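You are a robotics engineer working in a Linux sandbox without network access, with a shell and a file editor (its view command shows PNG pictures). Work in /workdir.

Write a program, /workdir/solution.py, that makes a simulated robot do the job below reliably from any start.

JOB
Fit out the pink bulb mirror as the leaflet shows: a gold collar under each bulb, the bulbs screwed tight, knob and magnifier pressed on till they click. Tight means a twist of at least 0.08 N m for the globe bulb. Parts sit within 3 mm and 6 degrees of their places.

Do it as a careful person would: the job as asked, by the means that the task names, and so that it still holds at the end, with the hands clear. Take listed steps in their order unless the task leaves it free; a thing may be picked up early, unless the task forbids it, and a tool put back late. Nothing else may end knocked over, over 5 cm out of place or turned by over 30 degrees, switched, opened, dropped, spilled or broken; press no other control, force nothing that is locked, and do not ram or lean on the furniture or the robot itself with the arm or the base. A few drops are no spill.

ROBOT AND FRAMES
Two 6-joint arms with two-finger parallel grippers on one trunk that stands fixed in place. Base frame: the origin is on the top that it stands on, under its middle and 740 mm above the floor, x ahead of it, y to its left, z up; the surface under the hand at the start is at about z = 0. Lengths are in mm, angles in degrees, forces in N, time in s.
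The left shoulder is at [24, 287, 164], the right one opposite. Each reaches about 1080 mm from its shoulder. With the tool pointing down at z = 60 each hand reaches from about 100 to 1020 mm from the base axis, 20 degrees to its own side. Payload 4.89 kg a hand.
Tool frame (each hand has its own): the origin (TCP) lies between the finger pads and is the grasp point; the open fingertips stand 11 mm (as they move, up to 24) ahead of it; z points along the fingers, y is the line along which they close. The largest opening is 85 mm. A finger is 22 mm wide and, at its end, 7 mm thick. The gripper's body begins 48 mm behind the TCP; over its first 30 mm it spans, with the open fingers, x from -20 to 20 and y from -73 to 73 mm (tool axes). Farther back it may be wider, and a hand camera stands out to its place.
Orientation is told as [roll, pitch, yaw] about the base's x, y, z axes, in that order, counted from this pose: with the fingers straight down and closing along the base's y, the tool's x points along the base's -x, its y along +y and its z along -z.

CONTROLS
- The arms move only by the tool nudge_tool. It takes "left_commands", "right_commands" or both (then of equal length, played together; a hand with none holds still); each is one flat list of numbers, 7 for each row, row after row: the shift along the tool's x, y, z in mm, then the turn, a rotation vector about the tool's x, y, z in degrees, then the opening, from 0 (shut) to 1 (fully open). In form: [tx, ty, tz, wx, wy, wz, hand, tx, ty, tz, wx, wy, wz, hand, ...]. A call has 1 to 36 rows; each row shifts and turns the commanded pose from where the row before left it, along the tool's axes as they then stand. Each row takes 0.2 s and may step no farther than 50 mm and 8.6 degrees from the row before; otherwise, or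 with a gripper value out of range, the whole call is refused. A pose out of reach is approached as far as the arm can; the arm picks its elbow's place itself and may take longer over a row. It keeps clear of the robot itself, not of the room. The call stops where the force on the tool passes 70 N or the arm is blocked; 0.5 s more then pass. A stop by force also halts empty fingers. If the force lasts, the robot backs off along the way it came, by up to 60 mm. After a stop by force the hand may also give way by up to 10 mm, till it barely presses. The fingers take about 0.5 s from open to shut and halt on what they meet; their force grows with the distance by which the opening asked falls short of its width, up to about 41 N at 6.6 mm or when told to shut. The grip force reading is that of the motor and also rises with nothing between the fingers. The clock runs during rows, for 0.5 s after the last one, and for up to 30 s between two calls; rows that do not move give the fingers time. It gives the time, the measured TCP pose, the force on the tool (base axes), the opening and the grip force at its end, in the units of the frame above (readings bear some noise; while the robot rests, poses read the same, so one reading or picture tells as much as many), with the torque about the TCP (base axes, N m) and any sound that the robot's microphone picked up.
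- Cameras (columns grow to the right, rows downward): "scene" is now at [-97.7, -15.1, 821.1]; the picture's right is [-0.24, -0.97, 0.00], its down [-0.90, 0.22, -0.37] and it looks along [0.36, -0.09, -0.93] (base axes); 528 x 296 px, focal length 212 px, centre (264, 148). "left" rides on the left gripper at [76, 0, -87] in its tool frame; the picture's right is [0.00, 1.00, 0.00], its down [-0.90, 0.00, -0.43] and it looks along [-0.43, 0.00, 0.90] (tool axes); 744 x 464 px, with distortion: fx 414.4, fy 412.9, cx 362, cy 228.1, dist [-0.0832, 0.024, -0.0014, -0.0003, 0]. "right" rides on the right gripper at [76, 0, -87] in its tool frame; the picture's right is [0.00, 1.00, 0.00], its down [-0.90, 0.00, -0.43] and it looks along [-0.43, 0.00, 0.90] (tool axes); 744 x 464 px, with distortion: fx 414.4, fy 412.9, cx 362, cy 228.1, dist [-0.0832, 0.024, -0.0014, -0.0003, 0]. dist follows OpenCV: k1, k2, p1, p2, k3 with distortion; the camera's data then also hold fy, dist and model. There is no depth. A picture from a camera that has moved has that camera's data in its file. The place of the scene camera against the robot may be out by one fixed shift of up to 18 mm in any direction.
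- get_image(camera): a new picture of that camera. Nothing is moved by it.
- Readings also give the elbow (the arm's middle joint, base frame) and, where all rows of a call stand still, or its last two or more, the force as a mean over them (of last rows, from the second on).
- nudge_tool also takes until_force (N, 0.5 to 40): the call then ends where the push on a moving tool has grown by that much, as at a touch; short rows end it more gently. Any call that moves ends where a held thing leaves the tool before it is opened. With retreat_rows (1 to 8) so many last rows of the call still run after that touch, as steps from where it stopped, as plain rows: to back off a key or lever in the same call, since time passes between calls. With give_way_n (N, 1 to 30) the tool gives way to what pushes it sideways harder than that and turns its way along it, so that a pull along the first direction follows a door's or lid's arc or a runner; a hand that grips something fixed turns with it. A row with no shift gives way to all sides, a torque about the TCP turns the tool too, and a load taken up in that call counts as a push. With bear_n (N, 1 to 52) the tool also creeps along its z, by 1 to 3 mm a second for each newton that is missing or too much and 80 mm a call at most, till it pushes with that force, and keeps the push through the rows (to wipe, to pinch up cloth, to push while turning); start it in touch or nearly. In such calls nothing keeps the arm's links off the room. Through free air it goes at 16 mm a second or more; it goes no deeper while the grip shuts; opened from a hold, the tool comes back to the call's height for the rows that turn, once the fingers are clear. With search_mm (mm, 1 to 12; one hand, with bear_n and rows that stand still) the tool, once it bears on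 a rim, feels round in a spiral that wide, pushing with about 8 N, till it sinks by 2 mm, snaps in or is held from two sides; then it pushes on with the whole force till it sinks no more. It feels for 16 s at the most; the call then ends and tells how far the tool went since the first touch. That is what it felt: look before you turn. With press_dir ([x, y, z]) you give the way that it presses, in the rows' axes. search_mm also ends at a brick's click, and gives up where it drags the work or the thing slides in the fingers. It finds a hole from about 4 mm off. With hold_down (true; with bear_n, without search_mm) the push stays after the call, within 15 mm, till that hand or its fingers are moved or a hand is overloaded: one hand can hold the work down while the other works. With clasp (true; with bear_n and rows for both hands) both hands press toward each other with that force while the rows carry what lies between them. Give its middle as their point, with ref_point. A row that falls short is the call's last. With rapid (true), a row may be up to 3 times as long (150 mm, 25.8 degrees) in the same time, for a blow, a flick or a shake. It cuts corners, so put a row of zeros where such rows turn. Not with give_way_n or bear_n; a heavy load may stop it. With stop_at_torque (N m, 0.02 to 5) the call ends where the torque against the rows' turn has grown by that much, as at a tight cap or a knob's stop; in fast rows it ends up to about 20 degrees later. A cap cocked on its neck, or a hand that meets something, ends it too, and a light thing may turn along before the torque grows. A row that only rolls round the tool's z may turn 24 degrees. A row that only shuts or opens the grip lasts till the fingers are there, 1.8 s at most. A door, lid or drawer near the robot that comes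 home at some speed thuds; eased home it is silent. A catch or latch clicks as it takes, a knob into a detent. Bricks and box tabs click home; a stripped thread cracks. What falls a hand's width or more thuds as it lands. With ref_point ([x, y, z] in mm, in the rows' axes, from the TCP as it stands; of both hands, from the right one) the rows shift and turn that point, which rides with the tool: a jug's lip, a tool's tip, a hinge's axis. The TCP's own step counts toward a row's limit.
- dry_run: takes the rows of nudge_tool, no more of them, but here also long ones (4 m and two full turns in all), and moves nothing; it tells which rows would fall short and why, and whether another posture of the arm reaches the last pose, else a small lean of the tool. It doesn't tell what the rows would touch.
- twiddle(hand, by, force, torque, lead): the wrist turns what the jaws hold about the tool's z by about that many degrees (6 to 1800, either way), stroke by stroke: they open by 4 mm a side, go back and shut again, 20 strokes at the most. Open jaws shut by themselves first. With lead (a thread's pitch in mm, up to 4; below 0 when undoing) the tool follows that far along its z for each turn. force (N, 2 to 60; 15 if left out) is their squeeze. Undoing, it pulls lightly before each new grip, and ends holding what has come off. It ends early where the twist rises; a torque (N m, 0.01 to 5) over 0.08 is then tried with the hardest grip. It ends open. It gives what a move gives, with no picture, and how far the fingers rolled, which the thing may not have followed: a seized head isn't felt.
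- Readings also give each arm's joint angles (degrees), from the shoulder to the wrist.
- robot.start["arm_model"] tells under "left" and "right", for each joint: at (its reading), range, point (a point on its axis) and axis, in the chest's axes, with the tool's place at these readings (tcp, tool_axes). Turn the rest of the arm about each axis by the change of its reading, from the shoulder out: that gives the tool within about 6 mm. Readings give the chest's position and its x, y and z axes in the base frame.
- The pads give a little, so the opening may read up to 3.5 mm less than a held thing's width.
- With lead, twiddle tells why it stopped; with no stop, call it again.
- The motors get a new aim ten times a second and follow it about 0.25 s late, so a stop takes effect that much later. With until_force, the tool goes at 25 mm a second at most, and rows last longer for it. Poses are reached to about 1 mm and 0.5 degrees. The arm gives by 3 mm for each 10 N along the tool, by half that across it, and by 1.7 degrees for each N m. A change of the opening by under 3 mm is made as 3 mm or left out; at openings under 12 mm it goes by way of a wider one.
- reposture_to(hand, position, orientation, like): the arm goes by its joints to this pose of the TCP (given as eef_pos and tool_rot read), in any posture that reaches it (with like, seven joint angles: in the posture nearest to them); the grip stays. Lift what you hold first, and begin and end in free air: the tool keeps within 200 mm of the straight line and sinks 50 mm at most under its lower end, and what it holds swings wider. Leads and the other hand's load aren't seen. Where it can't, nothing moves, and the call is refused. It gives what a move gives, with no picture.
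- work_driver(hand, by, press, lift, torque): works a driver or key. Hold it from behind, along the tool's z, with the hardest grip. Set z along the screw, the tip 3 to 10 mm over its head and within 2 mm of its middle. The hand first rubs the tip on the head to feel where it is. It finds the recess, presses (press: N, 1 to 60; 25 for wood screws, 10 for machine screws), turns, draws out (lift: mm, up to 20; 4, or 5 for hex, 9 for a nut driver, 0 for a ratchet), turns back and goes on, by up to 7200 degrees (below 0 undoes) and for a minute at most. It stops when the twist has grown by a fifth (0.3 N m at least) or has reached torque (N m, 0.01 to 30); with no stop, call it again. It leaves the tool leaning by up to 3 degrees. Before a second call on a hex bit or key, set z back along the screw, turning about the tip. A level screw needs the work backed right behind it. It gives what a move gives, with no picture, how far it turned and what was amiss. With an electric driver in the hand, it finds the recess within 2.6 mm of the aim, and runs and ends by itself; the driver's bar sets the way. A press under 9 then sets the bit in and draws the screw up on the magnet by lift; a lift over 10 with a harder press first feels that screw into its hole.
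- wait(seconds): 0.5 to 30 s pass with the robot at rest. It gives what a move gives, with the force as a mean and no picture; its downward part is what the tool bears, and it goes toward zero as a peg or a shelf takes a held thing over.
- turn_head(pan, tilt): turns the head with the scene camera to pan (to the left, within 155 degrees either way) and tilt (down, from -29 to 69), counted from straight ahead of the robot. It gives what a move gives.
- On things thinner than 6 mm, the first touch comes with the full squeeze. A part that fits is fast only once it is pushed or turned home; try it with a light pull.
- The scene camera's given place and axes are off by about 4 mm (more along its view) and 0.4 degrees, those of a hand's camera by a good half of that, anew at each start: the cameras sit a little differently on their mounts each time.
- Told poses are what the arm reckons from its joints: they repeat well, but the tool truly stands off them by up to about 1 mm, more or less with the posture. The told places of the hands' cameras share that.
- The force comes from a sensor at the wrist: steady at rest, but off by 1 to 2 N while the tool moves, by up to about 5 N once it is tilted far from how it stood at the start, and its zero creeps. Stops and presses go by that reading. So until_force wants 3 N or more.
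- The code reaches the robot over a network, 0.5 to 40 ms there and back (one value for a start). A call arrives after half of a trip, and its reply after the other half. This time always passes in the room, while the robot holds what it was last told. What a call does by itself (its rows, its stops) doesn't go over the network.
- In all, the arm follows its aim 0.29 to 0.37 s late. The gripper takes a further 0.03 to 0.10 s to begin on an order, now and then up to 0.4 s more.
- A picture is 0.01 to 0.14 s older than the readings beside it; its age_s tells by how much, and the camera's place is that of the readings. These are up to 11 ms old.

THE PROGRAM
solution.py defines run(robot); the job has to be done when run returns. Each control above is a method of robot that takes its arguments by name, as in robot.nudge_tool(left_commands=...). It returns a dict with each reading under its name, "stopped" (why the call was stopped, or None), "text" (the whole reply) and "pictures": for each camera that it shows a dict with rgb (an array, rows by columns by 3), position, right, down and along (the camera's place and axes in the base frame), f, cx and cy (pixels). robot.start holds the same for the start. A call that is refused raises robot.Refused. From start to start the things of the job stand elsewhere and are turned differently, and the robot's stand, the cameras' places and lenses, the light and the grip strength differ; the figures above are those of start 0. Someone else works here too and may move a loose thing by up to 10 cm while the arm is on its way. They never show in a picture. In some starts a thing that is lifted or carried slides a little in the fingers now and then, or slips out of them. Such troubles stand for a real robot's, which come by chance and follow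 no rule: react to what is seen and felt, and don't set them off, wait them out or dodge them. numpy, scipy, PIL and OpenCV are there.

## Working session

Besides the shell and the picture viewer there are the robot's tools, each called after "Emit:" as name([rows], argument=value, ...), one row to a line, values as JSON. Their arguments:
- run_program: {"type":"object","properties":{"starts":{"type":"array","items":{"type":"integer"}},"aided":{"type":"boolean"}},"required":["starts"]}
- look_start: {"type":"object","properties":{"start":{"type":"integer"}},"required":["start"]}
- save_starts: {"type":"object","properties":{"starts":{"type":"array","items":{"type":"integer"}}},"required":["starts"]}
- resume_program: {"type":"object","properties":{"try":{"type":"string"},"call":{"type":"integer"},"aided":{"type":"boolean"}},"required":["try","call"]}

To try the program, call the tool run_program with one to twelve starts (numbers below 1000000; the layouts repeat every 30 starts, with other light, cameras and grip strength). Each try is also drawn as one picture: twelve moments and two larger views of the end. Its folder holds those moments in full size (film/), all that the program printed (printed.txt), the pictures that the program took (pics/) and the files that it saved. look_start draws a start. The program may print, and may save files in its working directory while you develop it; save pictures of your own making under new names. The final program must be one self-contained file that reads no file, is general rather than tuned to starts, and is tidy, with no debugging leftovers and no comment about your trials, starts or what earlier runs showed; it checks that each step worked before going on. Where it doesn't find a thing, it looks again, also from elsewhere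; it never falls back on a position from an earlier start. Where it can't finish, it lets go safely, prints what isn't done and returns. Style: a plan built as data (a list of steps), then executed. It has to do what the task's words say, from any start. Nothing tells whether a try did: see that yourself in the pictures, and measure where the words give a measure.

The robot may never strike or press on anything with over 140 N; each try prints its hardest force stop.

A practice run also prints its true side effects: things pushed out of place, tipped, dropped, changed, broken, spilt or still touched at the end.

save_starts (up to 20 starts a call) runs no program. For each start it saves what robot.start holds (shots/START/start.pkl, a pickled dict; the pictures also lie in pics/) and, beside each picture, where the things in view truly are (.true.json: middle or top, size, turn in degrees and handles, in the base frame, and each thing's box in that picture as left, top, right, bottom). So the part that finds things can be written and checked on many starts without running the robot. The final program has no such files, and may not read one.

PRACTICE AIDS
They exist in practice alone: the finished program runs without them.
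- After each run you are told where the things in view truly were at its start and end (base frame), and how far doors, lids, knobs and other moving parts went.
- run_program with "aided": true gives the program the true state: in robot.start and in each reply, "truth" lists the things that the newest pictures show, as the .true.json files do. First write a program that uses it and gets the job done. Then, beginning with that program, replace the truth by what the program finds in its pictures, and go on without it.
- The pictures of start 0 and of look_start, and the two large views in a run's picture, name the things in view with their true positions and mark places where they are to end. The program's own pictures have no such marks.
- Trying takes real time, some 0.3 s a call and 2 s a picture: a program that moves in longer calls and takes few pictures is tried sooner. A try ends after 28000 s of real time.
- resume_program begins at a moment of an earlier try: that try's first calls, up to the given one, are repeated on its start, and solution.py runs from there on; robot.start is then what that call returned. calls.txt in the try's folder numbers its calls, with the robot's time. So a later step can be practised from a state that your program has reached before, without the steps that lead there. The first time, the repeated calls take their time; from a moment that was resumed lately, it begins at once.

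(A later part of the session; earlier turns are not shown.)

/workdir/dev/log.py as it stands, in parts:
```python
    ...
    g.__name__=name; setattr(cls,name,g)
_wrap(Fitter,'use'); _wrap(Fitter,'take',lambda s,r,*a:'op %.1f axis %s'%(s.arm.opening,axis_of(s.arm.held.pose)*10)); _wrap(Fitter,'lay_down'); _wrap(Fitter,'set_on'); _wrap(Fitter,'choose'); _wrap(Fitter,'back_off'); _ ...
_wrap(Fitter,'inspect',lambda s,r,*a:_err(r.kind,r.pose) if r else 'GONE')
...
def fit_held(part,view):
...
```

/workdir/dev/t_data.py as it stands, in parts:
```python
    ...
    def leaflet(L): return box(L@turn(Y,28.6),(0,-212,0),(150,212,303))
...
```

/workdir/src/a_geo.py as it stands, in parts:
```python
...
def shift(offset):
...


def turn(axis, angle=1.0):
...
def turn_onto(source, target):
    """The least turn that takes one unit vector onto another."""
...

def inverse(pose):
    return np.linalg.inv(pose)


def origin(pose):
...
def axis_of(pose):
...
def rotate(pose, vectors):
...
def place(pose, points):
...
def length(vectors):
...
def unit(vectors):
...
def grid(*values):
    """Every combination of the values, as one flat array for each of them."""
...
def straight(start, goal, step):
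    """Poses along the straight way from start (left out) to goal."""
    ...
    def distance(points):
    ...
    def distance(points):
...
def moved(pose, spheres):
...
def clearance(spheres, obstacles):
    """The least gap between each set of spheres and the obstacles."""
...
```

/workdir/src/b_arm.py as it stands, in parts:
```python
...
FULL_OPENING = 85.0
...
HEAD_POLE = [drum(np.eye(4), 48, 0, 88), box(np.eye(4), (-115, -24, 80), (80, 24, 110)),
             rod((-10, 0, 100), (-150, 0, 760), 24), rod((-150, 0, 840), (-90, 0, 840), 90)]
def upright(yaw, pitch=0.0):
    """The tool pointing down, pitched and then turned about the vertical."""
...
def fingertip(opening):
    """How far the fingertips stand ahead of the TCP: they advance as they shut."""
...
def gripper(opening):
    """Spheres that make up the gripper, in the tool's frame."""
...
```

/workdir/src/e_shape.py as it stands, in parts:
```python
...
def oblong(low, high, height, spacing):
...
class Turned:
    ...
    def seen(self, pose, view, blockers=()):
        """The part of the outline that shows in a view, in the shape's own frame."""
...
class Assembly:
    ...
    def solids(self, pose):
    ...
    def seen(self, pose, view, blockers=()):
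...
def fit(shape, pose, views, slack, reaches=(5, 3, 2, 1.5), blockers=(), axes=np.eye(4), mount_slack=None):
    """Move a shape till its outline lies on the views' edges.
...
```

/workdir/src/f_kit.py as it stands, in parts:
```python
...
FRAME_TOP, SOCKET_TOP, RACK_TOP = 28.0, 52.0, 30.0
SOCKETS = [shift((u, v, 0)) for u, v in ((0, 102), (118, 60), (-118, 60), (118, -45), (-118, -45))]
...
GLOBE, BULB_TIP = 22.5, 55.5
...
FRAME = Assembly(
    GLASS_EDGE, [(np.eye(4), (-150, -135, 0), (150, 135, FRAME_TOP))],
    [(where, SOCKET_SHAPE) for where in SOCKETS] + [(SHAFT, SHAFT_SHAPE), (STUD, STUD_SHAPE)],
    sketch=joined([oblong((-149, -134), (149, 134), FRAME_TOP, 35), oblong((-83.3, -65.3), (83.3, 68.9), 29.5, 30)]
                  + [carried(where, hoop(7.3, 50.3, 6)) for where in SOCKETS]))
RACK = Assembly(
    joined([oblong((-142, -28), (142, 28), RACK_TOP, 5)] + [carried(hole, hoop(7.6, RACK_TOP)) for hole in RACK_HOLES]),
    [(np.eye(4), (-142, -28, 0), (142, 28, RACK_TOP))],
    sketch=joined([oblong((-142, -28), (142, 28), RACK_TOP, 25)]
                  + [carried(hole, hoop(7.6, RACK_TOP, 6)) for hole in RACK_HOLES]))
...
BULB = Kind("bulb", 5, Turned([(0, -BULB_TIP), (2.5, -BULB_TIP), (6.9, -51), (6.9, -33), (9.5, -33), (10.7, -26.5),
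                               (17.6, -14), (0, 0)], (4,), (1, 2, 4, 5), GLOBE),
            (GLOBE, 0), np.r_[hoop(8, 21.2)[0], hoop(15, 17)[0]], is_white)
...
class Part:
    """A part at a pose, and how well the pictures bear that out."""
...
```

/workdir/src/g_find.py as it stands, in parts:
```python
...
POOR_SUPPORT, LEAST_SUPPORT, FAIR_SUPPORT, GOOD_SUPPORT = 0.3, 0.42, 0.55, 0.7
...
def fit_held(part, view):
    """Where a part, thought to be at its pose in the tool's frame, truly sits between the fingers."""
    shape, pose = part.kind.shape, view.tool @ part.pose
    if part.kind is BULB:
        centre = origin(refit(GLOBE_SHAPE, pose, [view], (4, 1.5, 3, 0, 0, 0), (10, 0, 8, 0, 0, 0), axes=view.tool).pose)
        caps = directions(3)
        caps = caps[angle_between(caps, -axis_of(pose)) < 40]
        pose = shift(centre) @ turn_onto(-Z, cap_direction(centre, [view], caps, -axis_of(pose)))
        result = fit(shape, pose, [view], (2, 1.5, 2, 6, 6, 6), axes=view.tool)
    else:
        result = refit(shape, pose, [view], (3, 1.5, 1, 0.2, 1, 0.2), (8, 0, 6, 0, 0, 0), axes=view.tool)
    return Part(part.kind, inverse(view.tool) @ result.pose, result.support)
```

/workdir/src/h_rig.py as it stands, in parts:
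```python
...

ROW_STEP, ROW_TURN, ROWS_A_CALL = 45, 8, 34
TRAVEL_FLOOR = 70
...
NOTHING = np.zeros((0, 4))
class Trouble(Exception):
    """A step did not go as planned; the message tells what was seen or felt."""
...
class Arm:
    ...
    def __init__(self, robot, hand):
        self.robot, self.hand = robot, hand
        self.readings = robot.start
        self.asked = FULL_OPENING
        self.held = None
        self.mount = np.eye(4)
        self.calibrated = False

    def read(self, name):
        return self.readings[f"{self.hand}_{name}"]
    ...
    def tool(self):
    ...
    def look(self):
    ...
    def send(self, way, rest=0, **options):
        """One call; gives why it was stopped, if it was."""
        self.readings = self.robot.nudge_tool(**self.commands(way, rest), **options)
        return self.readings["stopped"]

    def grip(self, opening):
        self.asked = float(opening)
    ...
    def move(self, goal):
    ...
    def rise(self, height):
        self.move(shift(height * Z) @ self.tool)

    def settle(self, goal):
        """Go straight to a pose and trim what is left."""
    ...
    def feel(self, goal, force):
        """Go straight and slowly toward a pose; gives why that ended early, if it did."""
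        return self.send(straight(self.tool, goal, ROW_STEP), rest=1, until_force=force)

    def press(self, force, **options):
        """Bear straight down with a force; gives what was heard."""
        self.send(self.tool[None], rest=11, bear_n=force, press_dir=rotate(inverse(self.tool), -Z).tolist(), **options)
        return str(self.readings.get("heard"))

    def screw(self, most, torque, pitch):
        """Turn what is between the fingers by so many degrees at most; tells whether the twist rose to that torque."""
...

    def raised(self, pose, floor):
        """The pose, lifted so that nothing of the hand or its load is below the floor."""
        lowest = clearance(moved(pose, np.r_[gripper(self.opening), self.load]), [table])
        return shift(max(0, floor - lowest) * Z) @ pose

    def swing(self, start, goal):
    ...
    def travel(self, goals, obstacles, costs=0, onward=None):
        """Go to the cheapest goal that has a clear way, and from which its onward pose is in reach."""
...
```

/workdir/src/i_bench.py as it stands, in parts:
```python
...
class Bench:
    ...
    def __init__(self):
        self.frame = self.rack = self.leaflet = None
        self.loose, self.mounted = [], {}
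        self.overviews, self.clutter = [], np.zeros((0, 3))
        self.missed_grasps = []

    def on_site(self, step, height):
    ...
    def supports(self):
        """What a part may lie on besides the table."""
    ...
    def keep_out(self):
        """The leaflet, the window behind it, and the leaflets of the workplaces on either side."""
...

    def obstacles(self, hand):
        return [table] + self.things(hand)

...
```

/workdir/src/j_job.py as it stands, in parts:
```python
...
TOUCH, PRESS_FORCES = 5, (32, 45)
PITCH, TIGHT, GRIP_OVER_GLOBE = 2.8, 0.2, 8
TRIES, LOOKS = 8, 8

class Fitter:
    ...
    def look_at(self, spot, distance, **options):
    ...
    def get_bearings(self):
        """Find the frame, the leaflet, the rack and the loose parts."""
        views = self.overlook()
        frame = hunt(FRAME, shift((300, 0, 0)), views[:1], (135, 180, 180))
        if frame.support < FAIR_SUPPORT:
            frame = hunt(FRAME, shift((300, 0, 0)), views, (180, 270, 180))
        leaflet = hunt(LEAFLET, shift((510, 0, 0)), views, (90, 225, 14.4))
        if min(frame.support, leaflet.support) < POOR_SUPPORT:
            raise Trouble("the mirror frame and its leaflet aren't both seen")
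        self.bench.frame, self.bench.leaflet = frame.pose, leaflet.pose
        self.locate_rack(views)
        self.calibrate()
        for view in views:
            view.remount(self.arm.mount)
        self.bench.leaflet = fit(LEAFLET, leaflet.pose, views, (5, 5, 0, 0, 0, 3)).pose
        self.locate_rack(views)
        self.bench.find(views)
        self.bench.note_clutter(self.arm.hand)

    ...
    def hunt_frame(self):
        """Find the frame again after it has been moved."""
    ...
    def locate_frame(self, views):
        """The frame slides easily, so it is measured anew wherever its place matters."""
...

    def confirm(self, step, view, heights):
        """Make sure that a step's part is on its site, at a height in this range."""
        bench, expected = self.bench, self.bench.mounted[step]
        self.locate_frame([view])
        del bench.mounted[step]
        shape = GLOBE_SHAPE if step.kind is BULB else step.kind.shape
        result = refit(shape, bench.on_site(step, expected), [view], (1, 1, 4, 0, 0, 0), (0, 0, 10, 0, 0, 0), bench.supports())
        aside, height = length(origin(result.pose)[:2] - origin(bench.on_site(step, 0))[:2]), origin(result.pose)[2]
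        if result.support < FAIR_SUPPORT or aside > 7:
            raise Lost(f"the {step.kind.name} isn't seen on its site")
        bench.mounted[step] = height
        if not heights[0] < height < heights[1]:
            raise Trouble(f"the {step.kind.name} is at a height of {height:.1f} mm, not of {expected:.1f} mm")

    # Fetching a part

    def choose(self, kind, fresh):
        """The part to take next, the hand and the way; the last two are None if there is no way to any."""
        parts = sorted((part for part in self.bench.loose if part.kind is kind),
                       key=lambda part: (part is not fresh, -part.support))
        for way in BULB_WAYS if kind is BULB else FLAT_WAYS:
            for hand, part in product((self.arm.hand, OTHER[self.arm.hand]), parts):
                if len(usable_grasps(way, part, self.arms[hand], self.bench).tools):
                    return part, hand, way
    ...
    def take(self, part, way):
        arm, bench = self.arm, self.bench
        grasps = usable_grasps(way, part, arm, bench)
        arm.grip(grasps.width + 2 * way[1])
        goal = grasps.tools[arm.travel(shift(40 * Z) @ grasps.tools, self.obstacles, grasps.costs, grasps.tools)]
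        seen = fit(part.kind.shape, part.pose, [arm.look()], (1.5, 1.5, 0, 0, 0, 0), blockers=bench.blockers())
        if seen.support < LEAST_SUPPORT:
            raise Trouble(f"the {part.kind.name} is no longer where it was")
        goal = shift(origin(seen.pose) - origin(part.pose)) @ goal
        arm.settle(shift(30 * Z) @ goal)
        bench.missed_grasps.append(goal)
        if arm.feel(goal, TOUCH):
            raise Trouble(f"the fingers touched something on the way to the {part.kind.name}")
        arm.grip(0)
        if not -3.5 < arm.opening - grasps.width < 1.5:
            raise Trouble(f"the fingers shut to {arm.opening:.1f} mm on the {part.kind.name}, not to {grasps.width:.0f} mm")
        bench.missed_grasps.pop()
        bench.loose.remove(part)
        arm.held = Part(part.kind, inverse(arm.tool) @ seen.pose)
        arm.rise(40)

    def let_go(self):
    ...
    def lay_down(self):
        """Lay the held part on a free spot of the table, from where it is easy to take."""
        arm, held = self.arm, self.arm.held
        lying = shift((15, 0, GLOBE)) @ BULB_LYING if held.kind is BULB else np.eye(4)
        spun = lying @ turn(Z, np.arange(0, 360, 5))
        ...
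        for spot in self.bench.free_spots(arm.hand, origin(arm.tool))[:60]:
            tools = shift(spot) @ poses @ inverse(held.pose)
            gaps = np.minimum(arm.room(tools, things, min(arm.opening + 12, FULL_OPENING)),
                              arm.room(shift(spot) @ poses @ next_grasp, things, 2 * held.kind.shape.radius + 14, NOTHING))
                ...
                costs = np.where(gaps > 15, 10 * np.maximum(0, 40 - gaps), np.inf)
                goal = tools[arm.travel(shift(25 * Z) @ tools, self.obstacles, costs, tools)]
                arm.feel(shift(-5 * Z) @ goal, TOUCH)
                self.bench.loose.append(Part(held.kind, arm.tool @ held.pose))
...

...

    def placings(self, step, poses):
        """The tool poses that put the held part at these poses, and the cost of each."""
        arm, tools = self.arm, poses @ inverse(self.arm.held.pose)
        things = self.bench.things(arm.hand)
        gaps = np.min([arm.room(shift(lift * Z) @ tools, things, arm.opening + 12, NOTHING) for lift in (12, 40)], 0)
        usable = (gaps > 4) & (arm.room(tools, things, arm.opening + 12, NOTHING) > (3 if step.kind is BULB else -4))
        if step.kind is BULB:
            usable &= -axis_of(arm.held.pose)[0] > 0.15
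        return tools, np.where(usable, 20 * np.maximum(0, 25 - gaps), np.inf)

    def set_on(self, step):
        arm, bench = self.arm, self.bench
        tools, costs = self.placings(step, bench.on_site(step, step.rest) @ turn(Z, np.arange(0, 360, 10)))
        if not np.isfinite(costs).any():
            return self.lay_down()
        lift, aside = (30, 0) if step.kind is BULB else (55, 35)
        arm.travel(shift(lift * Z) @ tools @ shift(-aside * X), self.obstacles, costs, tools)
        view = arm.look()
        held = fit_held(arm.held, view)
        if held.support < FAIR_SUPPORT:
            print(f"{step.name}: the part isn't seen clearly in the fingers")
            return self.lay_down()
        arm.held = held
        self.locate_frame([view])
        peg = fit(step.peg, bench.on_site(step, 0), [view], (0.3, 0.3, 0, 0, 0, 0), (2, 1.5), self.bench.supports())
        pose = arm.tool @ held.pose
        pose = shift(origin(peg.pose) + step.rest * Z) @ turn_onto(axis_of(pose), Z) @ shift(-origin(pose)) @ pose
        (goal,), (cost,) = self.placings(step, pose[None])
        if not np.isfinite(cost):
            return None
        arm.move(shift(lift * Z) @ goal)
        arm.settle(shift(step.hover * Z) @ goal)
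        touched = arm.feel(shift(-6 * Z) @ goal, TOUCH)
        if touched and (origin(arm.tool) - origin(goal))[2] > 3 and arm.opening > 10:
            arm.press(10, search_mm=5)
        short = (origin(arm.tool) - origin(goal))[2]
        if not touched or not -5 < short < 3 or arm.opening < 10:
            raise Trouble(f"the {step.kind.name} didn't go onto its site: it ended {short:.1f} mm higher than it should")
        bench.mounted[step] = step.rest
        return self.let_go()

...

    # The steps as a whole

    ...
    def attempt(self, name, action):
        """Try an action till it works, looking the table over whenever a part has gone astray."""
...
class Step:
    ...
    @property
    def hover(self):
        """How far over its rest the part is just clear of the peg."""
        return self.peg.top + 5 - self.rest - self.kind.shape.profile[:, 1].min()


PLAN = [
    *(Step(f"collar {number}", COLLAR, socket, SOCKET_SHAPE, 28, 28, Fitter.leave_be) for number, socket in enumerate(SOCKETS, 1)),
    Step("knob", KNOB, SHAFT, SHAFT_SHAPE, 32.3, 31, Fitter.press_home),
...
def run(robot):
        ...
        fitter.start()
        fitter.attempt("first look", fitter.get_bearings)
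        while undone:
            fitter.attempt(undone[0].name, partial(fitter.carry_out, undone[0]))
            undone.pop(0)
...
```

```bash
cd /workdir && python3 - <<'E'
p='/workdir/src/h_rig.py'; s=open(p).read()
s=s.replace("ROW_STEP, ROW_TURN, ROWS_A_CALL = 45, 8, 34","ROW_STEP, FEELING_STEP, ROW_TURN, ROWS_A_CALL = 45, 2, 8, 34")
s=s.replace('''        self.calibrated = False
''','''        self.calibrated = False
        self.heard = ""
''')
s=s.replace('''        return self.readings["stopped"]

    def grip''','''        self.heard += str(self.readings.get("heard", ""))
        return self.readings["stopped"]

    def grip''')
s=s.replace('''        self.move(shift(height * Z) @ self.tool)
''','''        """Go straight up; after a press the arm first gives back its bend, so it may end lower."""
        stopped = self.send(straight(self.tool, shift(height * Z) @ self.tool, 20), rest=1)
        if stopped:
            raise Trouble(f"the {self.hand} hand was stopped on its way up ({stopped})")
''')
s=s.replace("return self.send(straight(self.tool, goal, ROW_STEP), rest=1, until_force=force)",
"step = max(FEELING_STEP, length(origin(goal) - origin(self.tool)) / ROWS_A_CALL)\n        return self.send(straight(self.tool, goal, step), rest=1, until_force=force)")
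s=s.replace('''        """Bear straight down with a force; gives what was heard."""
        self.send(self.tool[None], rest=11, bear_n=force, press_dir=rotate(inverse(self.tool), -Z).tolist(), **options)
        return str(self.readings.get("heard"))
''','''        """Bear straight down with a force."""
        self.send(self.tool[None], rest=11, bear_n=force, press_dir=rotate(inverse(self.tool), -Z).tolist(), **options)
''')
s=s.replace('''    def raised(self, pose, floor):
        """The pose, lifted so that nothing of the hand or its load is below the floor."""
        lowest = clearance(moved(pose, np.r_[gripper(self.opening), self.load]), [table])
        return shift(max(0, floor - lowest) * Z) @ pose
''','''    def raised(self, tools, floor):
        """The poses, lifted so that nothing of the hand or its load is below the floor."""
        lowest = clearance(moved(tools, np.r_[gripper(self.opening), self.load]), [table])
        return shift(np.maximum(0, floor - lowest)[..., None] * Z) @ tools
''')
open(p,'w').write(s)

p='/workdir/src/g_find.py'; s=open(p).read()
s=s.replace("(10, 0, 8, 0, 0, 0)","(12, 0, 12, 0, 0, 0)").replace("(8, 0, 6, 0, 0, 0)","(12, 0, 10, 0, 0, 0)")
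open(p,'w').write(s)

p='/workdir/src/j_job.py'; s=open(p).read()
s=s.replace("TRIES, LOOKS = 8, 8","POLE_ROOM, FARTHEST_SLIDE = 58, 34\nTRIES, LOOKS = 8, 8")
s=s.replace('''    # Fetching a part
''','''    def make_room(self):
        """Slide the frame a little if a socket is so near the head's pole that the fingers can't turn there."""
        arm, bench = self.arm, self.bench
        x, y = grid(*[np.arange(-FARTHEST_SLIDE, FARTHEST_SLIDE + 1, 2)] * 2)
        poses = shift(np.c_[x, y, 0 * x][np.hypot(x, y) <= FARTHEST_SLIDE]) @ bench.first_frame
        room = clearance(moved(poses, np.array([(*origin(socket)[:2], 95, 0) for socket in SOCKETS])), HEAD_POLE)
        rim = oblong((-150, -135), (150, 135), 15, 12)[0]
        gaps = clearance(moved(poses, np.c_[rim, 0 * rim[:, 0]]), bench.beside_frame())
        ways = origin(poses) - origin(bench.frame)
        way = ways[np.argmin(length(ways) + 10 * np.maximum(0, POLE_ROOM - room) + 4 * np.maximum(0, 10 - gaps) * (room < 2 * POLE_ROOM))]
        if length(way) < 8:
            return
        handles = [place(bench.frame, origin(socket)) for socket in SOCKETS]
        handle = max(handles, key=lambda spot: abs((spot - origin(bench.frame)) @ unit(way)) + 0.5 * spot[0])
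        arm.grip(42)
        self.over(handle + (FRAME_TOP + 5 + fingertip(26)) * Z, 42)
        before = bench.frame
        self.locate_frame([arm.look()])
        self.come_down(place(bench.frame @ inverse(before), handle) + (FRAME_TOP + 5 + fingertip(26)) * Z)
        arm.grip(0)
        arm.feel(shift(way) @ arm.tool, 25)
        self.let_go()
        bench.frame = shift(way) @ bench.frame
        self.hunt_frame()

    # Fetching a part
''')
s=s.replace("self.bench.frame, self.bench.leaflet = frame.pose, leaflet.pose","self.bench.frame = self.bench.first_frame = frame.pose\n        self.bench.leaflet = leaflet.pose")
s=s.replace('''        arm.held = Part(part.kind, inverse(arm.tool) @ seen.pose)
''','''        arm.held, arm.heard = Part(part.kind, inverse(arm.tool) @ seen.pose), ""
''')
s=s.replace('''            tools = shift(spot) @ poses @ inverse(held.pose)
''','''            tools = arm.raised(shift(spot) @ poses @ inverse(held.pose), 0)
''')
s=s.replace("arm.feel(shift(-5 * Z) @ goal, TOUCH)","arm.feel(shift(-2 * Z) @ goal, TOUCH)")
s=s.replace("goal = tools[arm.travel(shift(25 * Z) @ tools, self.obstacles, costs, tools)]","goal = tools[arm.travel(shift(20 * Z) @ tools, self.obstacles, costs, tools)]")
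old=s[s.index("    def placings("):s.index("    # The steps as a whole")]
new='''    def placings(self, step, poses):
        """The tool poses that put the held part at these poses, or as near as the fingertips allow, and their costs."""
        arm, things = self.arm, self.bench.things(self.arm.hand)
        tools = arm.raised(poses @ inverse(arm.held.pose), FRAME_TOP)
        gaps = [arm.room(shift(lift * Z) @ tools, things, arm.opening + 12, NOTHING) for lift in (4, 20, 40)]
        usable = (np.min(gaps, 0) > 3) & (origin(tools @ arm.held.pose)[:, 2] - step.rest < step.depth - 3)
        if step.kind is BULB:
            usable &= -axis_of(arm.held.pose)[0] > 0.15
        return tools, np.where(usable, 20 * np.maximum(0, 25 - np.min(gaps[1:], 0)), np.inf)

    def aim(self, step):
        """Look at the part in the fingers and at its peg; gives the tool's goal, or None if this hold won't do."""
        arm, bench = self.arm, self.bench
        for _ in range(2):
            tools, costs = self.placings(step, bench.on_site(step, step.rest) @ turn(Z, np.arange(0, 360, 10)))
            if not np.isfinite(costs).any():
                break
            lift, aside = (30, 0) if step.kind is BULB else (55, 35)
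            sightings = shift(lift * Z) @ np.r_[tools @ shift(-aside * X), shift(lift * Z) @ tools]
            arm.travel(sightings, self.obstacles, np.r_[costs, costs + 400], np.r_[tools, tools])
            view = arm.look()
            held = fit_held(arm.held, view)
            if held.support < FAIR_SUPPORT:
                continue
            arm.held = held
            self.locate_frame([view])
            peg = fit(step.peg, bench.on_site(step, 0), [view], (0.3, 0.3, 0, 0, 0, 0), (2, 1.5), bench.supports())
            pose = levelled(arm.tool @ held.pose, Z, origin(peg.pose) + step.rest * Z)
            (goal,), (cost,) = self.placings(step, pose[None])
            if np.isfinite(cost):
                return goal
        return None

    def set_on(self, step):
        arm, goal = self.arm, self.aim(step)
        if goal is None:
            return self.lay_down()
        over_peg = shift((step.depth + 5 + step.rest - origin(goal @ arm.held.pose)[2]) * Z) @ goal
        arm.move(shift(12 * Z) @ over_peg)
        arm.settle(over_peg)
        touched = arm.feel(shift(-4 * Z) @ goal, TOUCH)
        if touched and (origin(arm.tool) - origin(goal))[2] > 2.5 and arm.opening > 10:
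            arm.press(10, search_mm=5)
        short = (origin(arm.tool) - origin(goal))[2]
        if short > 2.5 or arm.opening < 10 or (step.kind is BULB and not touched):
            raise Trouble(f"the {step.kind.name} didn't go onto its site: the hand ended {short:.1f} mm over its goal")
        self.bench.mounted[step] = step.rest
        return self.let_go()

    # Making it fast

    def over(self, spot, opening, sweep=(0,)):
        """Bring the tool, pointing down, over a spot, turned so that it has most room to come down and roll there."""
        tools = shift(spot) @ upright(np.arange(0, 360, 10.0))
        others = [distance for distance in self.obstacles if distance(spot - fingertip(opening) * Z) > 8]
        gaps = np.array([self.arm.room(tools @ turn(Z, angle), others, opening) for angle in sweep])
        needed = gaps[np.abs(sweep) <= TWIDDLE_SWEEP].min(0)
        costs = np.where(needed > 3, 20 * np.clip(25 - gaps, 0, 30).mean(0) + 40 * np.maximum(0, 15 - needed), np.inf)
        self.arm.travel(shift(50 * Z) @ tools, self.obstacles, costs, tools)

    def come_down(self, spot):
        goal = levelled(self.arm.tool, -Z, spot)
        self.arm.settle(shift(35 * Z) @ goal)
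        if self.arm.feel(goal, TOUCH):
            raise Trouble("the fingers touched something on their way down")

    def check_seat(self, step):
        self.confirm(step, self.look_at(origin(self.bench.on_site(step, step.home + 10)), 170, slant=26), step.home + 2.5)

    def press_home(self, step):
        """Press on the part with the shut fingertips till it clicks."""
        arm, bench, reach = self.arm, self.bench, step.kind.shape.top + fingertip(0)
        self.over(origin(bench.on_site(step, step.rest + reach)), 0)
        self.confirm(step, arm.look(), step.rest + step.depth)
        arm.grip(0)
        arm.settle(levelled(arm.tool, -Z, origin(bench.on_site(step, bench.mounted[step] + reach + 4))))
        for force in PRESS_FORCES:
            arm.press(force)
            if "snap" in arm.heard:
                break
        arm.rise(65)
        arm.grip(FULL_OPENING)
        self.confirm(step, arm.look(), step.home + (2.5 if "snap" in arm.heard else 0.6))

    def screw_tight(self, step):
        arm, bench, opening = self.arm, self.bench, 2 * GLOBE + 16
        self.over(origin(bench.on_site(step, step.home + GRIP_OVER_GLOBE)), opening, np.arange(-100, 101, 12.5))
        self.confirm(step, arm.look(), step.rest + 6)
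        arm.grip(opening)
        self.come_down(origin(bench.on_site(step, bench.mounted[step] + GRIP_OVER_GLOBE)))
        tight = arm.screw(1500, TIGHT, PITCH)
        arm.rise(55)
        arm.grip(FULL_OPENING)
        self.confirm(step, arm.look(), step.home + 2.5)
        if not tight:
            raise Trouble("the bulb isn't tight yet")

'''
s=s.replace(old,new)
s=s.replace('''    def confirm(self, step, view, heights):
        """Make sure that a step's part is on its site, at a height in this range."""''','''    def confirm(self, step, view, highest):
        """Make sure that a step's part is on its site, and no higher than this."""''')
s=s.replace('''        if not heights[0] < height < heights[1]:
            raise Trouble(f"the {step.kind.name} is at a height of {height:.1f} mm, not of {expected:.1f} mm")''','''        if height > highest:
            raise Trouble(f"the {step.kind.name} stands {height - step.home:.1f} mm too high")''')
s=s.replace("if result.support < FAIR_SUPPORT or aside > 7:","if result.support < FAIR_SUPPORT or aside > 7 or height < step.home - 3:")
s=s.replace("Fitter.leave_be","Fitter.check_seat")
s=s.replace('''    def hover(self):
        """How far over its rest the part is just clear of the peg."""
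        return self.peg.top + 5 - self.rest - self.kind.shape.profile[:, 1].min()''','''    def depth(self):
        """How far part and peg overlap at rest."""
        return self.peg.top - self.rest - self.kind.shape.profile[:, 1].min()''')
s=s.replace("PITCH, TIGHT, GRIP_OVER_GLOBE = 2.8, 0.2, 8","PITCH, TIGHT, GRIP_OVER_GLOBE, TWIDDLE_SWEEP = 2.8, 0.2, 8, 50")
s=s.replace('''        fitter.attempt("first look", fitter.get_bearings)
''','''        fitter.attempt("first look", fitter.get_bearings)
        fitter.attempt("making room", fitter.make_room)
''')
open(p,'w').write(s)

p='/workdir/src/i_bench.py'; s=open(p).read()
s=s.replace("self.frame = self.rack = self.leaflet = None","self.frame = self.first_frame = self.rack = self.leaflet = None")
s=s.replace('''    def obstacles(self, hand):''','''    def beside_frame(self):
        rack = [] if self.rack is None else RACK.solids(self.rack)
        return HEAD_POLE + self.keep_out() + rack + [part.solid for part in self.loose if origin(part.pose)[2] < FRAME_TOP - 1]

    def obstacles(self, hand):''')
open(p,'w').write(s)

p='/workdir/src/a_geo.py'; s=open(p).read()
s=s.replace('''def inverse(pose):''','''def levelled(pose, axis, spot):
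    """The pose brought to a spot, with its z turned onto an axis by the least turn."""
    return shift(spot) @ turn_onto(axis_of(pose), axis) @ shift(-origin(pose)) @ pose


def inverse(pose):''')
open(p,'w').write(s)
p='/workdir/src/j_job.py'; s=open(p).read()
s=s.replace(" * (room < 2 * POLE_ROOM))]",")]")
s=s.replace("        if length(way) < 8:\n","        if length(way) < 8 or room[np.argmin(length(ways))] > POLE_ROOM - 5:\n")
open(p,'w').write(s)
E
sed -i "s/_wrap(Fitter,'use');/_wrap(Fitter,'use'); _wrap(Fitter,'make_room',lambda s,r:'%s -> %s'%(origin(s.bench.first_frame),origin(s.bench.frame)));/" dev/log.py
./build.sh dev/log.py
```

```text
1709 solution.py
```

Emit:
run_program(starts=[0,12,23,5], aided=true)

```text
start 0: the program ran to its end; ended at 1202 s after 596 calls; force stops 0; side effects: vm bulb0 is still touched; picture: runs/015_start0/film.png
truly, at the start (base frame, mm): mirror frame middle [280.0, -25.0, 26.0], turned -90.0 degrees; bulb collar middle [247.0, 295.0, 7.0], turned -74.0 degrees; bulb collar middle [133.0, 314.0, 7.0], turned 39.0 degrees; bulb collar middle [497.0, 220.0, 7.0], turned 104.0 degrees; bulb collar middle [87.0, 147.0, 7.0], turned -29.0 degrees; bulb collar middle [243.0, 187.0, 7.0], turned -36.0 degrees; globe bulb middle [87.0, -187.0, 17.0], turned 41.0 degrees; globe bulb middle [267.0, -320.0, 17.0], turned -162.0 degrees; globe bulb middle [324.0, -225.0, 17.0], turned -35.0 degrees; globe bulb middle [322.0, -399.0, 17.0], turned 40.0 degrees; dimmer knob middle [330.0, 266.0, 10.0], turned 37.0 degrees; round magnifier middle [399.0, 226.0, 7.0], turned -79.0 degrees; mirror leaflet middle [562.0, -48.0, 133.0], turned -90.0 degrees; bulb rack middle [305.0, -270.0, 15.0], turned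 -90.0 degrees; grommet cover middle [367.0, 425.0, 7.0], turned -90.0 degrees
truly, at the end (base frame, mm): mirror frame middle [280.0, -25.0, 26.0], turned -90.0 degrees; bulb collar middle [339.0, -144.0, 35.0], turned 145.0 degrees; bulb collar middle [235.0, 93.0, 35.0], turned 39.0 degrees; bulb collar middle [381.0, -26.0, 35.0], turned 84.0 degrees; bulb collar middle [234.0, -143.0, 35.0], turned -9.0 degrees; bulb collar middle [340.0, 92.0, 35.0], turned -56.0 degrees; globe bulb middle [330.0, 209.0, 335.0], turned 37.0 degrees; globe bulb middle [339.0, -144.0, 68.0], turned -10.0 degrees; globe bulb middle [340.0, 92.0, 68.0], turned -80.0 degrees; globe bulb middle [234.0, -143.0, 68.0], turned -80.0 degrees; globe bulb middle [382.0, -26.0, 68.0], turned -30.0 degrees; dimmer knob middle [175.0, -87.0, 41.0], turned -13.0 degrees; round magnifier middle [178.0, 30.0, 38.0], turned -111.0 degrees; grommet cover middle [367.0, 425.0, 7.0], turned -90.0 degrees; mirror leaflet middle [562.0, -48.0, 133.0], turned -90.0 degrees
[362] magnifier: the magnifier is no longer where it was
[1186] bulb 5: the left hand finds no clear way
[1187] bulb 5: the left hand finds no clear way
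[1188] bulb 5: the left hand finds no clear way
[1189] bulb 5: the left hand finds no clear way
[1191] bulb 5: the left hand finds no clear way
[1192] bulb 5: the left hand finds no clear way
[1193] bulb 5: the left hand finds no clear way
[1194] bulb 5: the left hand finds no clear way
[1196] bulb 5: given up
[1202] Not done: bulb 5

start 12: the program ran to its end; ended at 973 s after 468 calls; force stops 0; side effects: vm bulb4 is still touched; picture: runs/015_start12/film.png
truly, at the start (base frame, mm): mirror frame middle [219.0, -50.0, 26.0], turned 176.0 degrees; bulb collar middle [347.0, 223.0, 7.0], turned -83.0 degrees; bulb collar middle [430.0, 185.0, 7.0], turned 138.0 degrees; bulb collar middle [272.0, 248.0, 7.0], turned -118.0 degrees; bulb collar middle [326.0, 342.0, 7.0], turned -90.0 degrees; bulb collar middle [412.0, 340.0, 7.0], turned 100.0 degrees; globe bulb middle [189.0, -270.0, 46.0], turned -90.0 degrees; globe bulb middle [346.0, -381.0, 17.0], turned 7.0 degrees; globe bulb middle [305.0, -270.0, 46.0], turned -90.0 degrees; globe bulb middle [467.0, -292.0, 17.0], turned -82.0 degrees; dimmer knob middle [203.0, 268.0, 10.0], turned -139.0 degrees; round magnifier middle [521.0, 300.0, 7.0], turned 110.0 degrees; mirror leaflet middle [574.0, -25.0, 133.0], turned -90.0 degrees; grommet cover middle [367.0, 425.0, 7.0], turned -90.0 degrees; nylon roller middle [302.0, 390.0, 4.0], turned -90.0 degrees; bulb rack middle [305.0, -270.0, 15.0], turned -90.0 degrees
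truly, at the end (base frame, mm): mirror frame middle [245.0, -45.0, 26.0], turned 174.0 degrees; bulb collar middle [235.0, -147.0, 35.0], turned -127.0 degrees; bulb collar middle [357.0, -117.0, 35.0], turned 101.0 degrees; bulb collar middle [121.0, -93.0, 35.0], turned -144.0 degrees; bulb collar middle [367.0, -12.0, 35.0], turned -155.0 degrees; bulb collar middle [131.0, 10.0, 35.0], turned 56.0 degrees; globe bulb middle [235.0, -147.0, 68.0], turned -96.0 degrees; globe bulb middle [356.0, -117.0, 68.0], turned -38.0 degrees; globe bulb middle [121.0, -93.0, 68.0], turned -136.0 degrees; globe bulb middle [467.0, -292.0, 17.0], turned -82.0 degrees; globe bulb middle [122.0, 196.0, 88.0], turned 172.0 degrees; dimmer knob middle [193.0, 64.0, 41.0], turned -174.0 degrees; round magnifier middle [309.0, 51.0, 38.0], turned 85.0 degrees; pin block middle [252.0, 510.0, 10.0], turned -90.0 degrees
[508] bulb 1: the bulb isn't tight yet
[659] bulb 2: the bulb isn't tight yet
[819] bulb 3: the bulb isn't tight yet
[922] bulb 4: the left hand finds no clear way
[930] bulb 4: the left hand finds no clear way
[936] bulb 4: the left hand finds no clear way
[942] bulb 4: the left hand finds no clear way
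[948] bulb 4: the left hand finds no clear way
[954] bulb 4: the left hand finds no clear way
[960] bulb 4: the left hand finds no clear way
[967] bulb 4: the left hand finds no clear way
[973] bulb 4: given up
[973] Not done: bulb 4, bulb 5

start 23: the program ran to its end; ended at 200 s after 114 calls; force stops 0; side effects: none; picture: runs/015_start23/film.png
truly, at the start (base frame, mm): mirror frame middle [330.0, -75.0, 26.0], turned -90.0 degrees; bulb collar middle [318.0, 152.0, 7.0], turned 113.0 degrees; bulb collar middle [61.0, 82.0, 7.0], turned 176.0 degrees; bulb collar middle [442.0, 315.0, 7.0], turned -90.0 degrees; bulb collar middle [168.0, 209.0, 7.0], turned -92.0 degrees; bulb collar middle [483.0, 117.0, 7.0], turned -5.0 degrees; globe bulb middle [559.0, -349.0, 17.0], turned -47.0 degrees; globe bulb middle [80.0, -258.0, 17.0], turned 141.0 degrees; globe bulb middle [327.0, -254.0, 17.0], turned -21.0 degrees; globe bulb middle [217.0, -285.0, 46.0], turned -86.0 degrees; globe bulb middle [367.0, -378.0, 17.0], turned -150.0 degrees; dimmer knob middle [421.0, 108.0, 10.0], turned -137.0 degrees; round magnifier middle [452.0, 209.0, 7.0], turned -135.0 degrees; mirror leaflet middle [624.0, -54.0, 133.0], turned -90.0 degrees; bulb rack middle [355.0, -320.0, 15.0], turned -90.0 degrees; grommet cover middle [417.0, 375.0, 7.0], turned -90.0 degrees
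truly, at the end (base frame, mm): mirror frame middle [328.0, -74.0, 26.0], turned -90.0 degrees; bulb collar middle [318.0, 152.0, 7.0], turned 113.0 degrees; bulb collar middle [61.0, 82.0, 7.0], turned 176.0 degrees; bulb collar middle [430.0, -73.0, 35.0], turned -130.0 degrees; bulb collar middle [168.0, 209.0, 7.0], turned -92.0 degrees; bulb collar middle [390.0, -191.0, 35.0], turned -55.0 degrees; globe bulb middle [559.0, -349.0, 17.0], turned -47.0 degrees; globe bulb middle [80.0, -258.0, 17.0], turned 141.0 degrees; globe bulb middle [327.0, -254.0, 17.0], turned -21.0 degrees; globe bulb middle [217.0, -285.0, 46.0], turned -86.0 degrees; globe bulb middle [367.0, -378.0, 17.0], turned -150.0 degrees; dimmer knob middle [421.0, 108.0, 10.0], turned -137.0 degrees; round magnifier middle [452.0, 209.0, 7.0], turned -135.0 degrees; nylon roller middle [352.0, 340.0, 4.0], turned -90.0 degrees; brass cam lock middle [292.0, 340.0, 5.0], turned 110.0 degrees; grommet cover middle [417.0, 375.0, 7.0], turned -90.0 degrees
[183] collar 3: the left hand finds no clear way
[187] collar 3: the left hand finds no clear way
[189] collar 3: the left hand finds no clear way
[191] collar 3: the left hand finds no clear way
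[192] collar 3: the left hand finds no clear way
[194] collar 3: the left hand finds no clear way
[196] collar 3: the left hand finds no clear way
[198] collar 3: the left hand finds no clear way
[200] collar 3: given up
[200] Not done: collar 3, collar 4, collar 5, knob, magnifier, bulb 1, bulb 2, bulb 3, bulb 4, bulb 5

start 5: the program ran to its end; ended at 375 s after 259 calls; force stops 0; side effects: none; picture: runs/015_start5/film.png
truly, at the start (base frame, mm): mirror frame middle [250.0, -93.0, 26.0], turned 104.0 degrees; bulb collar middle [167.0, 148.0, 7.0], turned 28.0 degrees; bulb collar middle [404.0, 259.0, 7.0], turned -88.0 degrees; bulb collar middle [195.0, 253.0, 7.0], turned -143.0 degrees; bulb collar middle [457.0, 187.0, 7.0], turned 146.0 degrees; bulb collar middle [467.0, 98.0, 7.0], turned -111.0 degrees; globe bulb middle [276.0, -385.0, 17.0], turned -38.0 degrees; globe bulb middle [436.0, -386.0, 18.0], turned 33.0 degrees; globe bulb middle [463.0, -141.0, 17.0], turned -88.0 degrees; globe bulb middle [328.0, -481.0, 17.0], turned -43.0 degrees; dimmer knob middle [306.0, 165.0, 10.0], turned 110.0 degrees; round magnifier middle [541.0, 269.0, 7.0], turned -10.0 degrees; mirror leaflet middle [624.0, -80.0, 133.0], turned -92.0 degrees; bulb rack middle [355.0, -320.0, 15.0], turned -90.0 degrees; grommet cover middle [417.0, 375.0, 7.0], turned -90.0 degrees; cable grommet middle [437.0, 455.0, 10.0], turned -90.0 degrees
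truly, at the end (base frame, mm): mirror frame middle [250.0, -93.0, 26.0], turned 104.0 degrees; bulb collar middle [221.0, -222.0, 35.0], turned -144.0 degrees; bulb collar middle [323.0, -197.0, 35.0], turned -179.0 degrees; bulb collar middle [151.0, -119.0, 35.0], turned -155.0 degrees; globe bulb middle [192.0, -384.0, 17.0], turned 48.0 degrees; globe bulb middle [276.0, -385.0, 17.0], turned -38.0 degrees; globe bulb middle [436.0, -386.0, 18.0], turned 33.0 degrees; globe bulb middle [463.0, -141.0, 17.0], turned -88.0 degrees; globe bulb middle [328.0, -481.0, 17.0], turned -43.0 degrees; round magnifier middle [362.0, -121.0, 38.0], turned -66.0 degrees; bulb rack middle [355.0, -320.0, 15.0], turned -90.0 degrees; knob box middle [185.0, -805.0, 18.0], turned -4.0 degrees
[364] bulb 1: the left hand finds no clear way
[365] bulb 1: the left hand finds no clear way
[366] bulb 1: the left hand finds no clear way
[368] bulb 1: the left hand finds no clear way
[369] bulb 1: the left hand finds no clear way
[371] bulb 1: the left hand finds no clear way
[372] bulb 1: the left hand finds no clear way
[374] bulb 1: the left hand finds no clear way
[376] bulb 1: given up
[376] Not done: bulb 1, bulb 2, bulb 3, bulb 4, bulb 5
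```

```bash
cd /workdir; cat > dev/lg.sh <<'E'
#!/bin/bash
# lg.sh run pattern before after
cut -c1-${W:-200} runs/$1/log.txt | grep -v -E "^.{18,22}choose|refit FRAME.* s 0.[6-9]|refit part.* s 0.[6-9]|use (left|right)" | grep -m${M:-1} -B${3:-10} -A${4:-3} -E "$2"
E
chmod +x dev/lg.sh; for s in 0 12 23 5; do echo == $s; dev/lg.sh 015_start$s "no clear" 9 2; done; echo; dev/lg.sh 015_start12 "tight yet" 9 8;  dev/lg.sh 015_start0 "no longer" 5 12
```

```text
== 0
[ 558 1151.1 p113]  -> choose (bulb@[ 212. -416.   22.]/0.81 left (by_the_globe_anyhow 5 3))  cpu 2.2
[ 558 1151.1 p113] inspect bulb@[ 212. -416.   22.]/0.81
[ 565 1171.6 p115]  -> inspect bulb@[ 212. -416.   22.]/0.80 err [-0.2 -0.1 -0.2] tilt 73/72 cpu 0.8
[ 565 1171.6 p115]  -> choose (bulb@[ 212. -416.   22.]/0.80 left (by_the_globe_anyhow 5 3))  cpu 1.4
[ 565 1171.6 p115] take bulb@[ 212. -416.   22.]/0.80 (by_the_globe_anyhow 5 3)
[ 575 1182.2 p116]    nudge_tool left {'until_force': 5} [216.1, -415.7, 31.8] F [0.8, -0.3, 0.3] op 55.1  
[ 577 1185.5 p116]  -> take  op 44.4 axis [-10.   -0.    0.9] cpu 0.3
[ 577 1185.5 p116] set_on bulb 5
[ 577 1185.5 p116] lay_down
[ 578 1185.5 p116] PRINT bulb 5: the left hand finds no clear way
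[ 578 1185.5 p116] back_off
[ 579 1186.8 p116]  -> back_off False  cpu 0.0
== 12
[ 440  887.7 p83]    held [ 0.2  0.5 17.1] moved [0.8 1.1 0.5] 3.0 deg s 0.43 err [-0.5 -1.3  0.8] tilt 3/1
[ 440  887.7 p83] lay_down
[ 443  898.8 p83]    nudge_tool left {'until_force': 5} [144.1, 202.0, 38.0] F [1.6, 2.3, 0.3] op 43.9 stopped in row 13 (left hand): the force on the to 
[ 446  902.7 p83] inspect bulb@[140. 200.  22.]/1.00
[ 452  908.9 p85]  -> inspect bulb@[137. 202.  23.]/0.84 err [ 0.3 -0.2  0.5] tilt 72/72 cpu 0.7
[ 452  908.9 p85] take bulb@[137. 202.  23.]/0.84 (by_the_globe 7 4)
[ 458  919.2 p86]    nudge_tool left {'until_force': 5} [141.3, 203.7, 30.8] F [2.0, 2.0, 0.5] op 59.2  
[ 460  922.2 p86]  -> take  op 43.9 axis [-7.   0.  -7.2] cpu 0.4
[ 460  922.2 p86] set_on bulb 4
[ 460  922.2 p86] PRINT bulb 4: the left hand finds no clear way
[ 460  922.2 p86] back_off
[ 461  929.8 p86]  -> back_off False  cpu 0.0
== 23
[  78  148.2 p20] take collar@[484. 117.   8.]/0.84 (by_the_rim 7 4)
[  85  159.7 p21]    nudge_tool left {'until_force': 5} [483.4, 116.3, 23.7] F [0.1, -0.6, 0.3] op 58.5  
[  87  162.2 p21]  -> take  op 42.8 axis [  0.  -0. -10.] cpu 0.5
[  87  162.2 p21] set_on collar 2
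[  90  165.5 p22]    held [ 0.3  0.6 24.2] moved [-0.2  0.6  0.5] 0.2 deg s 0.76 err [ 0.1 -0.6 -0.7] tilt 0/0
[  95  174.2 p22]    nudge_tool left {'until_force': 5} [389.4, -191.1, 51.9] F [0.6, -0.6, 1.0] op 42.8 stopped in row 18 (left hand): the force on the to 
[ 101  179.6 p23] confirm collar 2 v23 30.5
[ 101  179.6 p23]  -> confirm  h 27.8 err [-0.5 -0.8 -0.2] tilt 0/0 cpu 0.1
[ 101  179.6 p23] inspect collar@[318. 152.   8.]/0.79
[ 104  183.1 p24] PRINT collar 3: the left hand finds no clear way
[ 104  183.1 p24] back_off
[ 107  187.0 p24]  -> back_off False  cpu 0.0
== 5
[ 232  333.2 p48]    held [-0.5 -0.  22.7] moved [-0.2 -0.3  0.1] 0.3 deg s 0.85 err [-0.3 -0.2  0.4] tilt 0/0
[ 235  337.3 p48]    nudge_tool left {'until_force': 5} [363.3, -122.2, 59.4] F [-0.6, 0.8, -0.4] op 51.6 stopped in row 6 (left hand): the force on the too 
[ 236  343.1 p48]    nudge_tool left {'bear_n': 10, 'search_mm': 5} [362.7, -121.4, 55.1] F [0.1, 0.4, 1.7] op 51.6 stopped in row 12 (left hand): it sank and bears a {'the left tool went since the fi
[ 242  348.3 p49] confirm magnifier v49 39.0
[ 242  348.3 p49]  -> confirm  h 32.3 err [ 1.1 -0.9  0.3] tilt 0/0 cpu 0.1
[ 245  354.3 p49]    nudge_tool left {'bear_n': 32} [363.2, -122.2, 68.8] F [-5.6, 7.5, 30.7] op 0.0  {'heard': 'snap'}
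[ 248  357.4 p50] confirm magnifier v50 33.5
[ 248  357.4 p50]  -> confirm  h 31.3 err [ 0.9 -0.6  0.3] tilt 0/0 cpu 0.1
[ 248  357.4 p50] inspect bulb@[ 324. -465.   25.]/0.86
[ 251  363.5 p51] PRINT bulb 1: the left hand finds no clear way
[ 251  363.5 p51] back_off
[ 252  364.9 p51]  -> back_off False  cpu 0.0

[ 285  419.0 p58]      refit part [-0.2 -0.3 -0. ] s 0.59 n 20
[ 285  419.0 p58]    held [ 0.3 -0.2 10.5] moved [-0.2  0.2  0.2] 1.5 deg s 0.83 err [-0.6 -0.5  0.5] tilt 2/2
[ 289  425.3 p58]    nudge_tool left {'until_force': 5} [240.4, -145.1, 102.6] F [2.0, 4.0, 0.9] op 44.4 stopped in row 11 (left hand): the force on the to 
[ 295  432.1 p59] confirm bulb 1 v59 99.5
[ 295  432.1 p59]  -> confirm  h 93.8 err [-0.7 -1.1  0.3] tilt 0/0 cpu 0.1
[ 300  440.9 p59]    nudge_tool left {'until_force': 5} [234.2, -147.9, 100.7] F [0.5, 0.4, -0.4] op 61.2  
[ 301  505.2 p59]    twiddle left {'by': 1500, 'force': 15, 'torque': 0.2, 'lead': 2.8} [234.5, -147.2, 95.9] F [0.1, 0.4, -0.7] op 64.3  {'fingers rolled': 980.0, 'strokes': 6}
[ 304  507.8 p60] confirm bulb 1 v60 87.5
[ 304  507.8 p60]  -> confirm  h 86.4 err [-0.9 -0.2  0.9] tilt 0/0 cpu 0.1
[ 304  507.8 p60] PRINT bulb 1: the bulb isn't tight yet
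[ 304  507.8 p60] back_off
[ 305  509.0 p60]  -> back_off False  cpu 0.0
[ 308  512.8 p61] confirm bulb 1 v61 99.5
[ 308  512.8 p61]  -> confirm  h 86.2 err [-1.  -0.9  0.7] tilt 0/0 cpu 0.1
[ 311  519.6 p61]    nudge_tool left {'until_force': 5} [234.0, -147.8, 93.0] F [0.3, 0.3, 0.3] op 61.2  
[ 312  544.5 p61]    twiddle left {'by': 1500, 'force': 15, 'torque': 0.2, 'lead': 2.8} [235.2, -147.9, 93.6] F [0.5, 0.8, 0.1] op 65.2 the twist at the wrist rose to the torque asked fo {'fingers rol
[ 315  547.2 p62] confirm bulb 1 v62 87.5
[ 315  547.2 p62]  -> confirm  h 85.5 err [-0.5 -0.9  1. ] tilt 0/0 cpu 0.1
[ 233  350.6 p50] confirm knob v50 33.5
[ 233  350.6 p50]  -> confirm  h 31.2 err [ 1.1  0.1 -0.1] tilt 0/0 cpu 0.1
[ 233  350.6 p50] inspect magnifier@[401. 226.  12.]/0.97
[ 239  358.0 p52]  -> inspect magnifier@[401. 226.  12.]/0.93 err [ 1.8 -0.4  0.2] tilt 0/0 cpu 0.9
[ 239  358.0 p52] take magnifier@[401. 226.  12.]/0.93 (by_the_rim 7 4)
[ 243  362.1 p53] PRINT magnifier: the magnifier is no longer where it was
[ 243  362.1 p53] back_off
[ 246  366.3 p53]  -> back_off False  cpu 0.0
[ 246  366.3 p53] inspect magnifier@[401. 226.  12.]/0.93
[ 252  372.1 p55]  -> inspect  GONE cpu 0.7
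[ 252  372.1 p55] inspect magnifier@[442. 277.  12.]/0.93
[ 258  378.1 p57]  -> inspect magnifier@[442. 277.  12.]/0.92 err [ 1.6 -0.1  0.2] tilt 0/0 cpu 0.8
[ 258  378.1 p57] take magnifier@[442. 277.  12.]/0.92 (by_the_rim 7 4)
[ 264  387.5 p58]    nudge_tool right {'until_force': 5} [441.7, 276.5, 22.4] F [-0.2, -0.4, 0.6] op 66.2  
[ 266  390.8 p58]  -> take  op 51.4 axis [  0.1  -0.  -10. ] cpu 0.6
[ 266  390.8 p58] set_on magnifier
[ 269  394.3 p59]    held [-1.   0.1 22. ] moved [-0.4  0.2 -0.2] 0.2 deg s 0.84 err [0.8 0.2 0.5] tilt 0/0
[ 273  399.7 p59]    nudge_tool right {'until_force': 5} [179.4, 29.9, 58.3] F [-0.1, -0.3, -0.2] op 51.4 stopped in row 6 (right hand): the force on the to 
```

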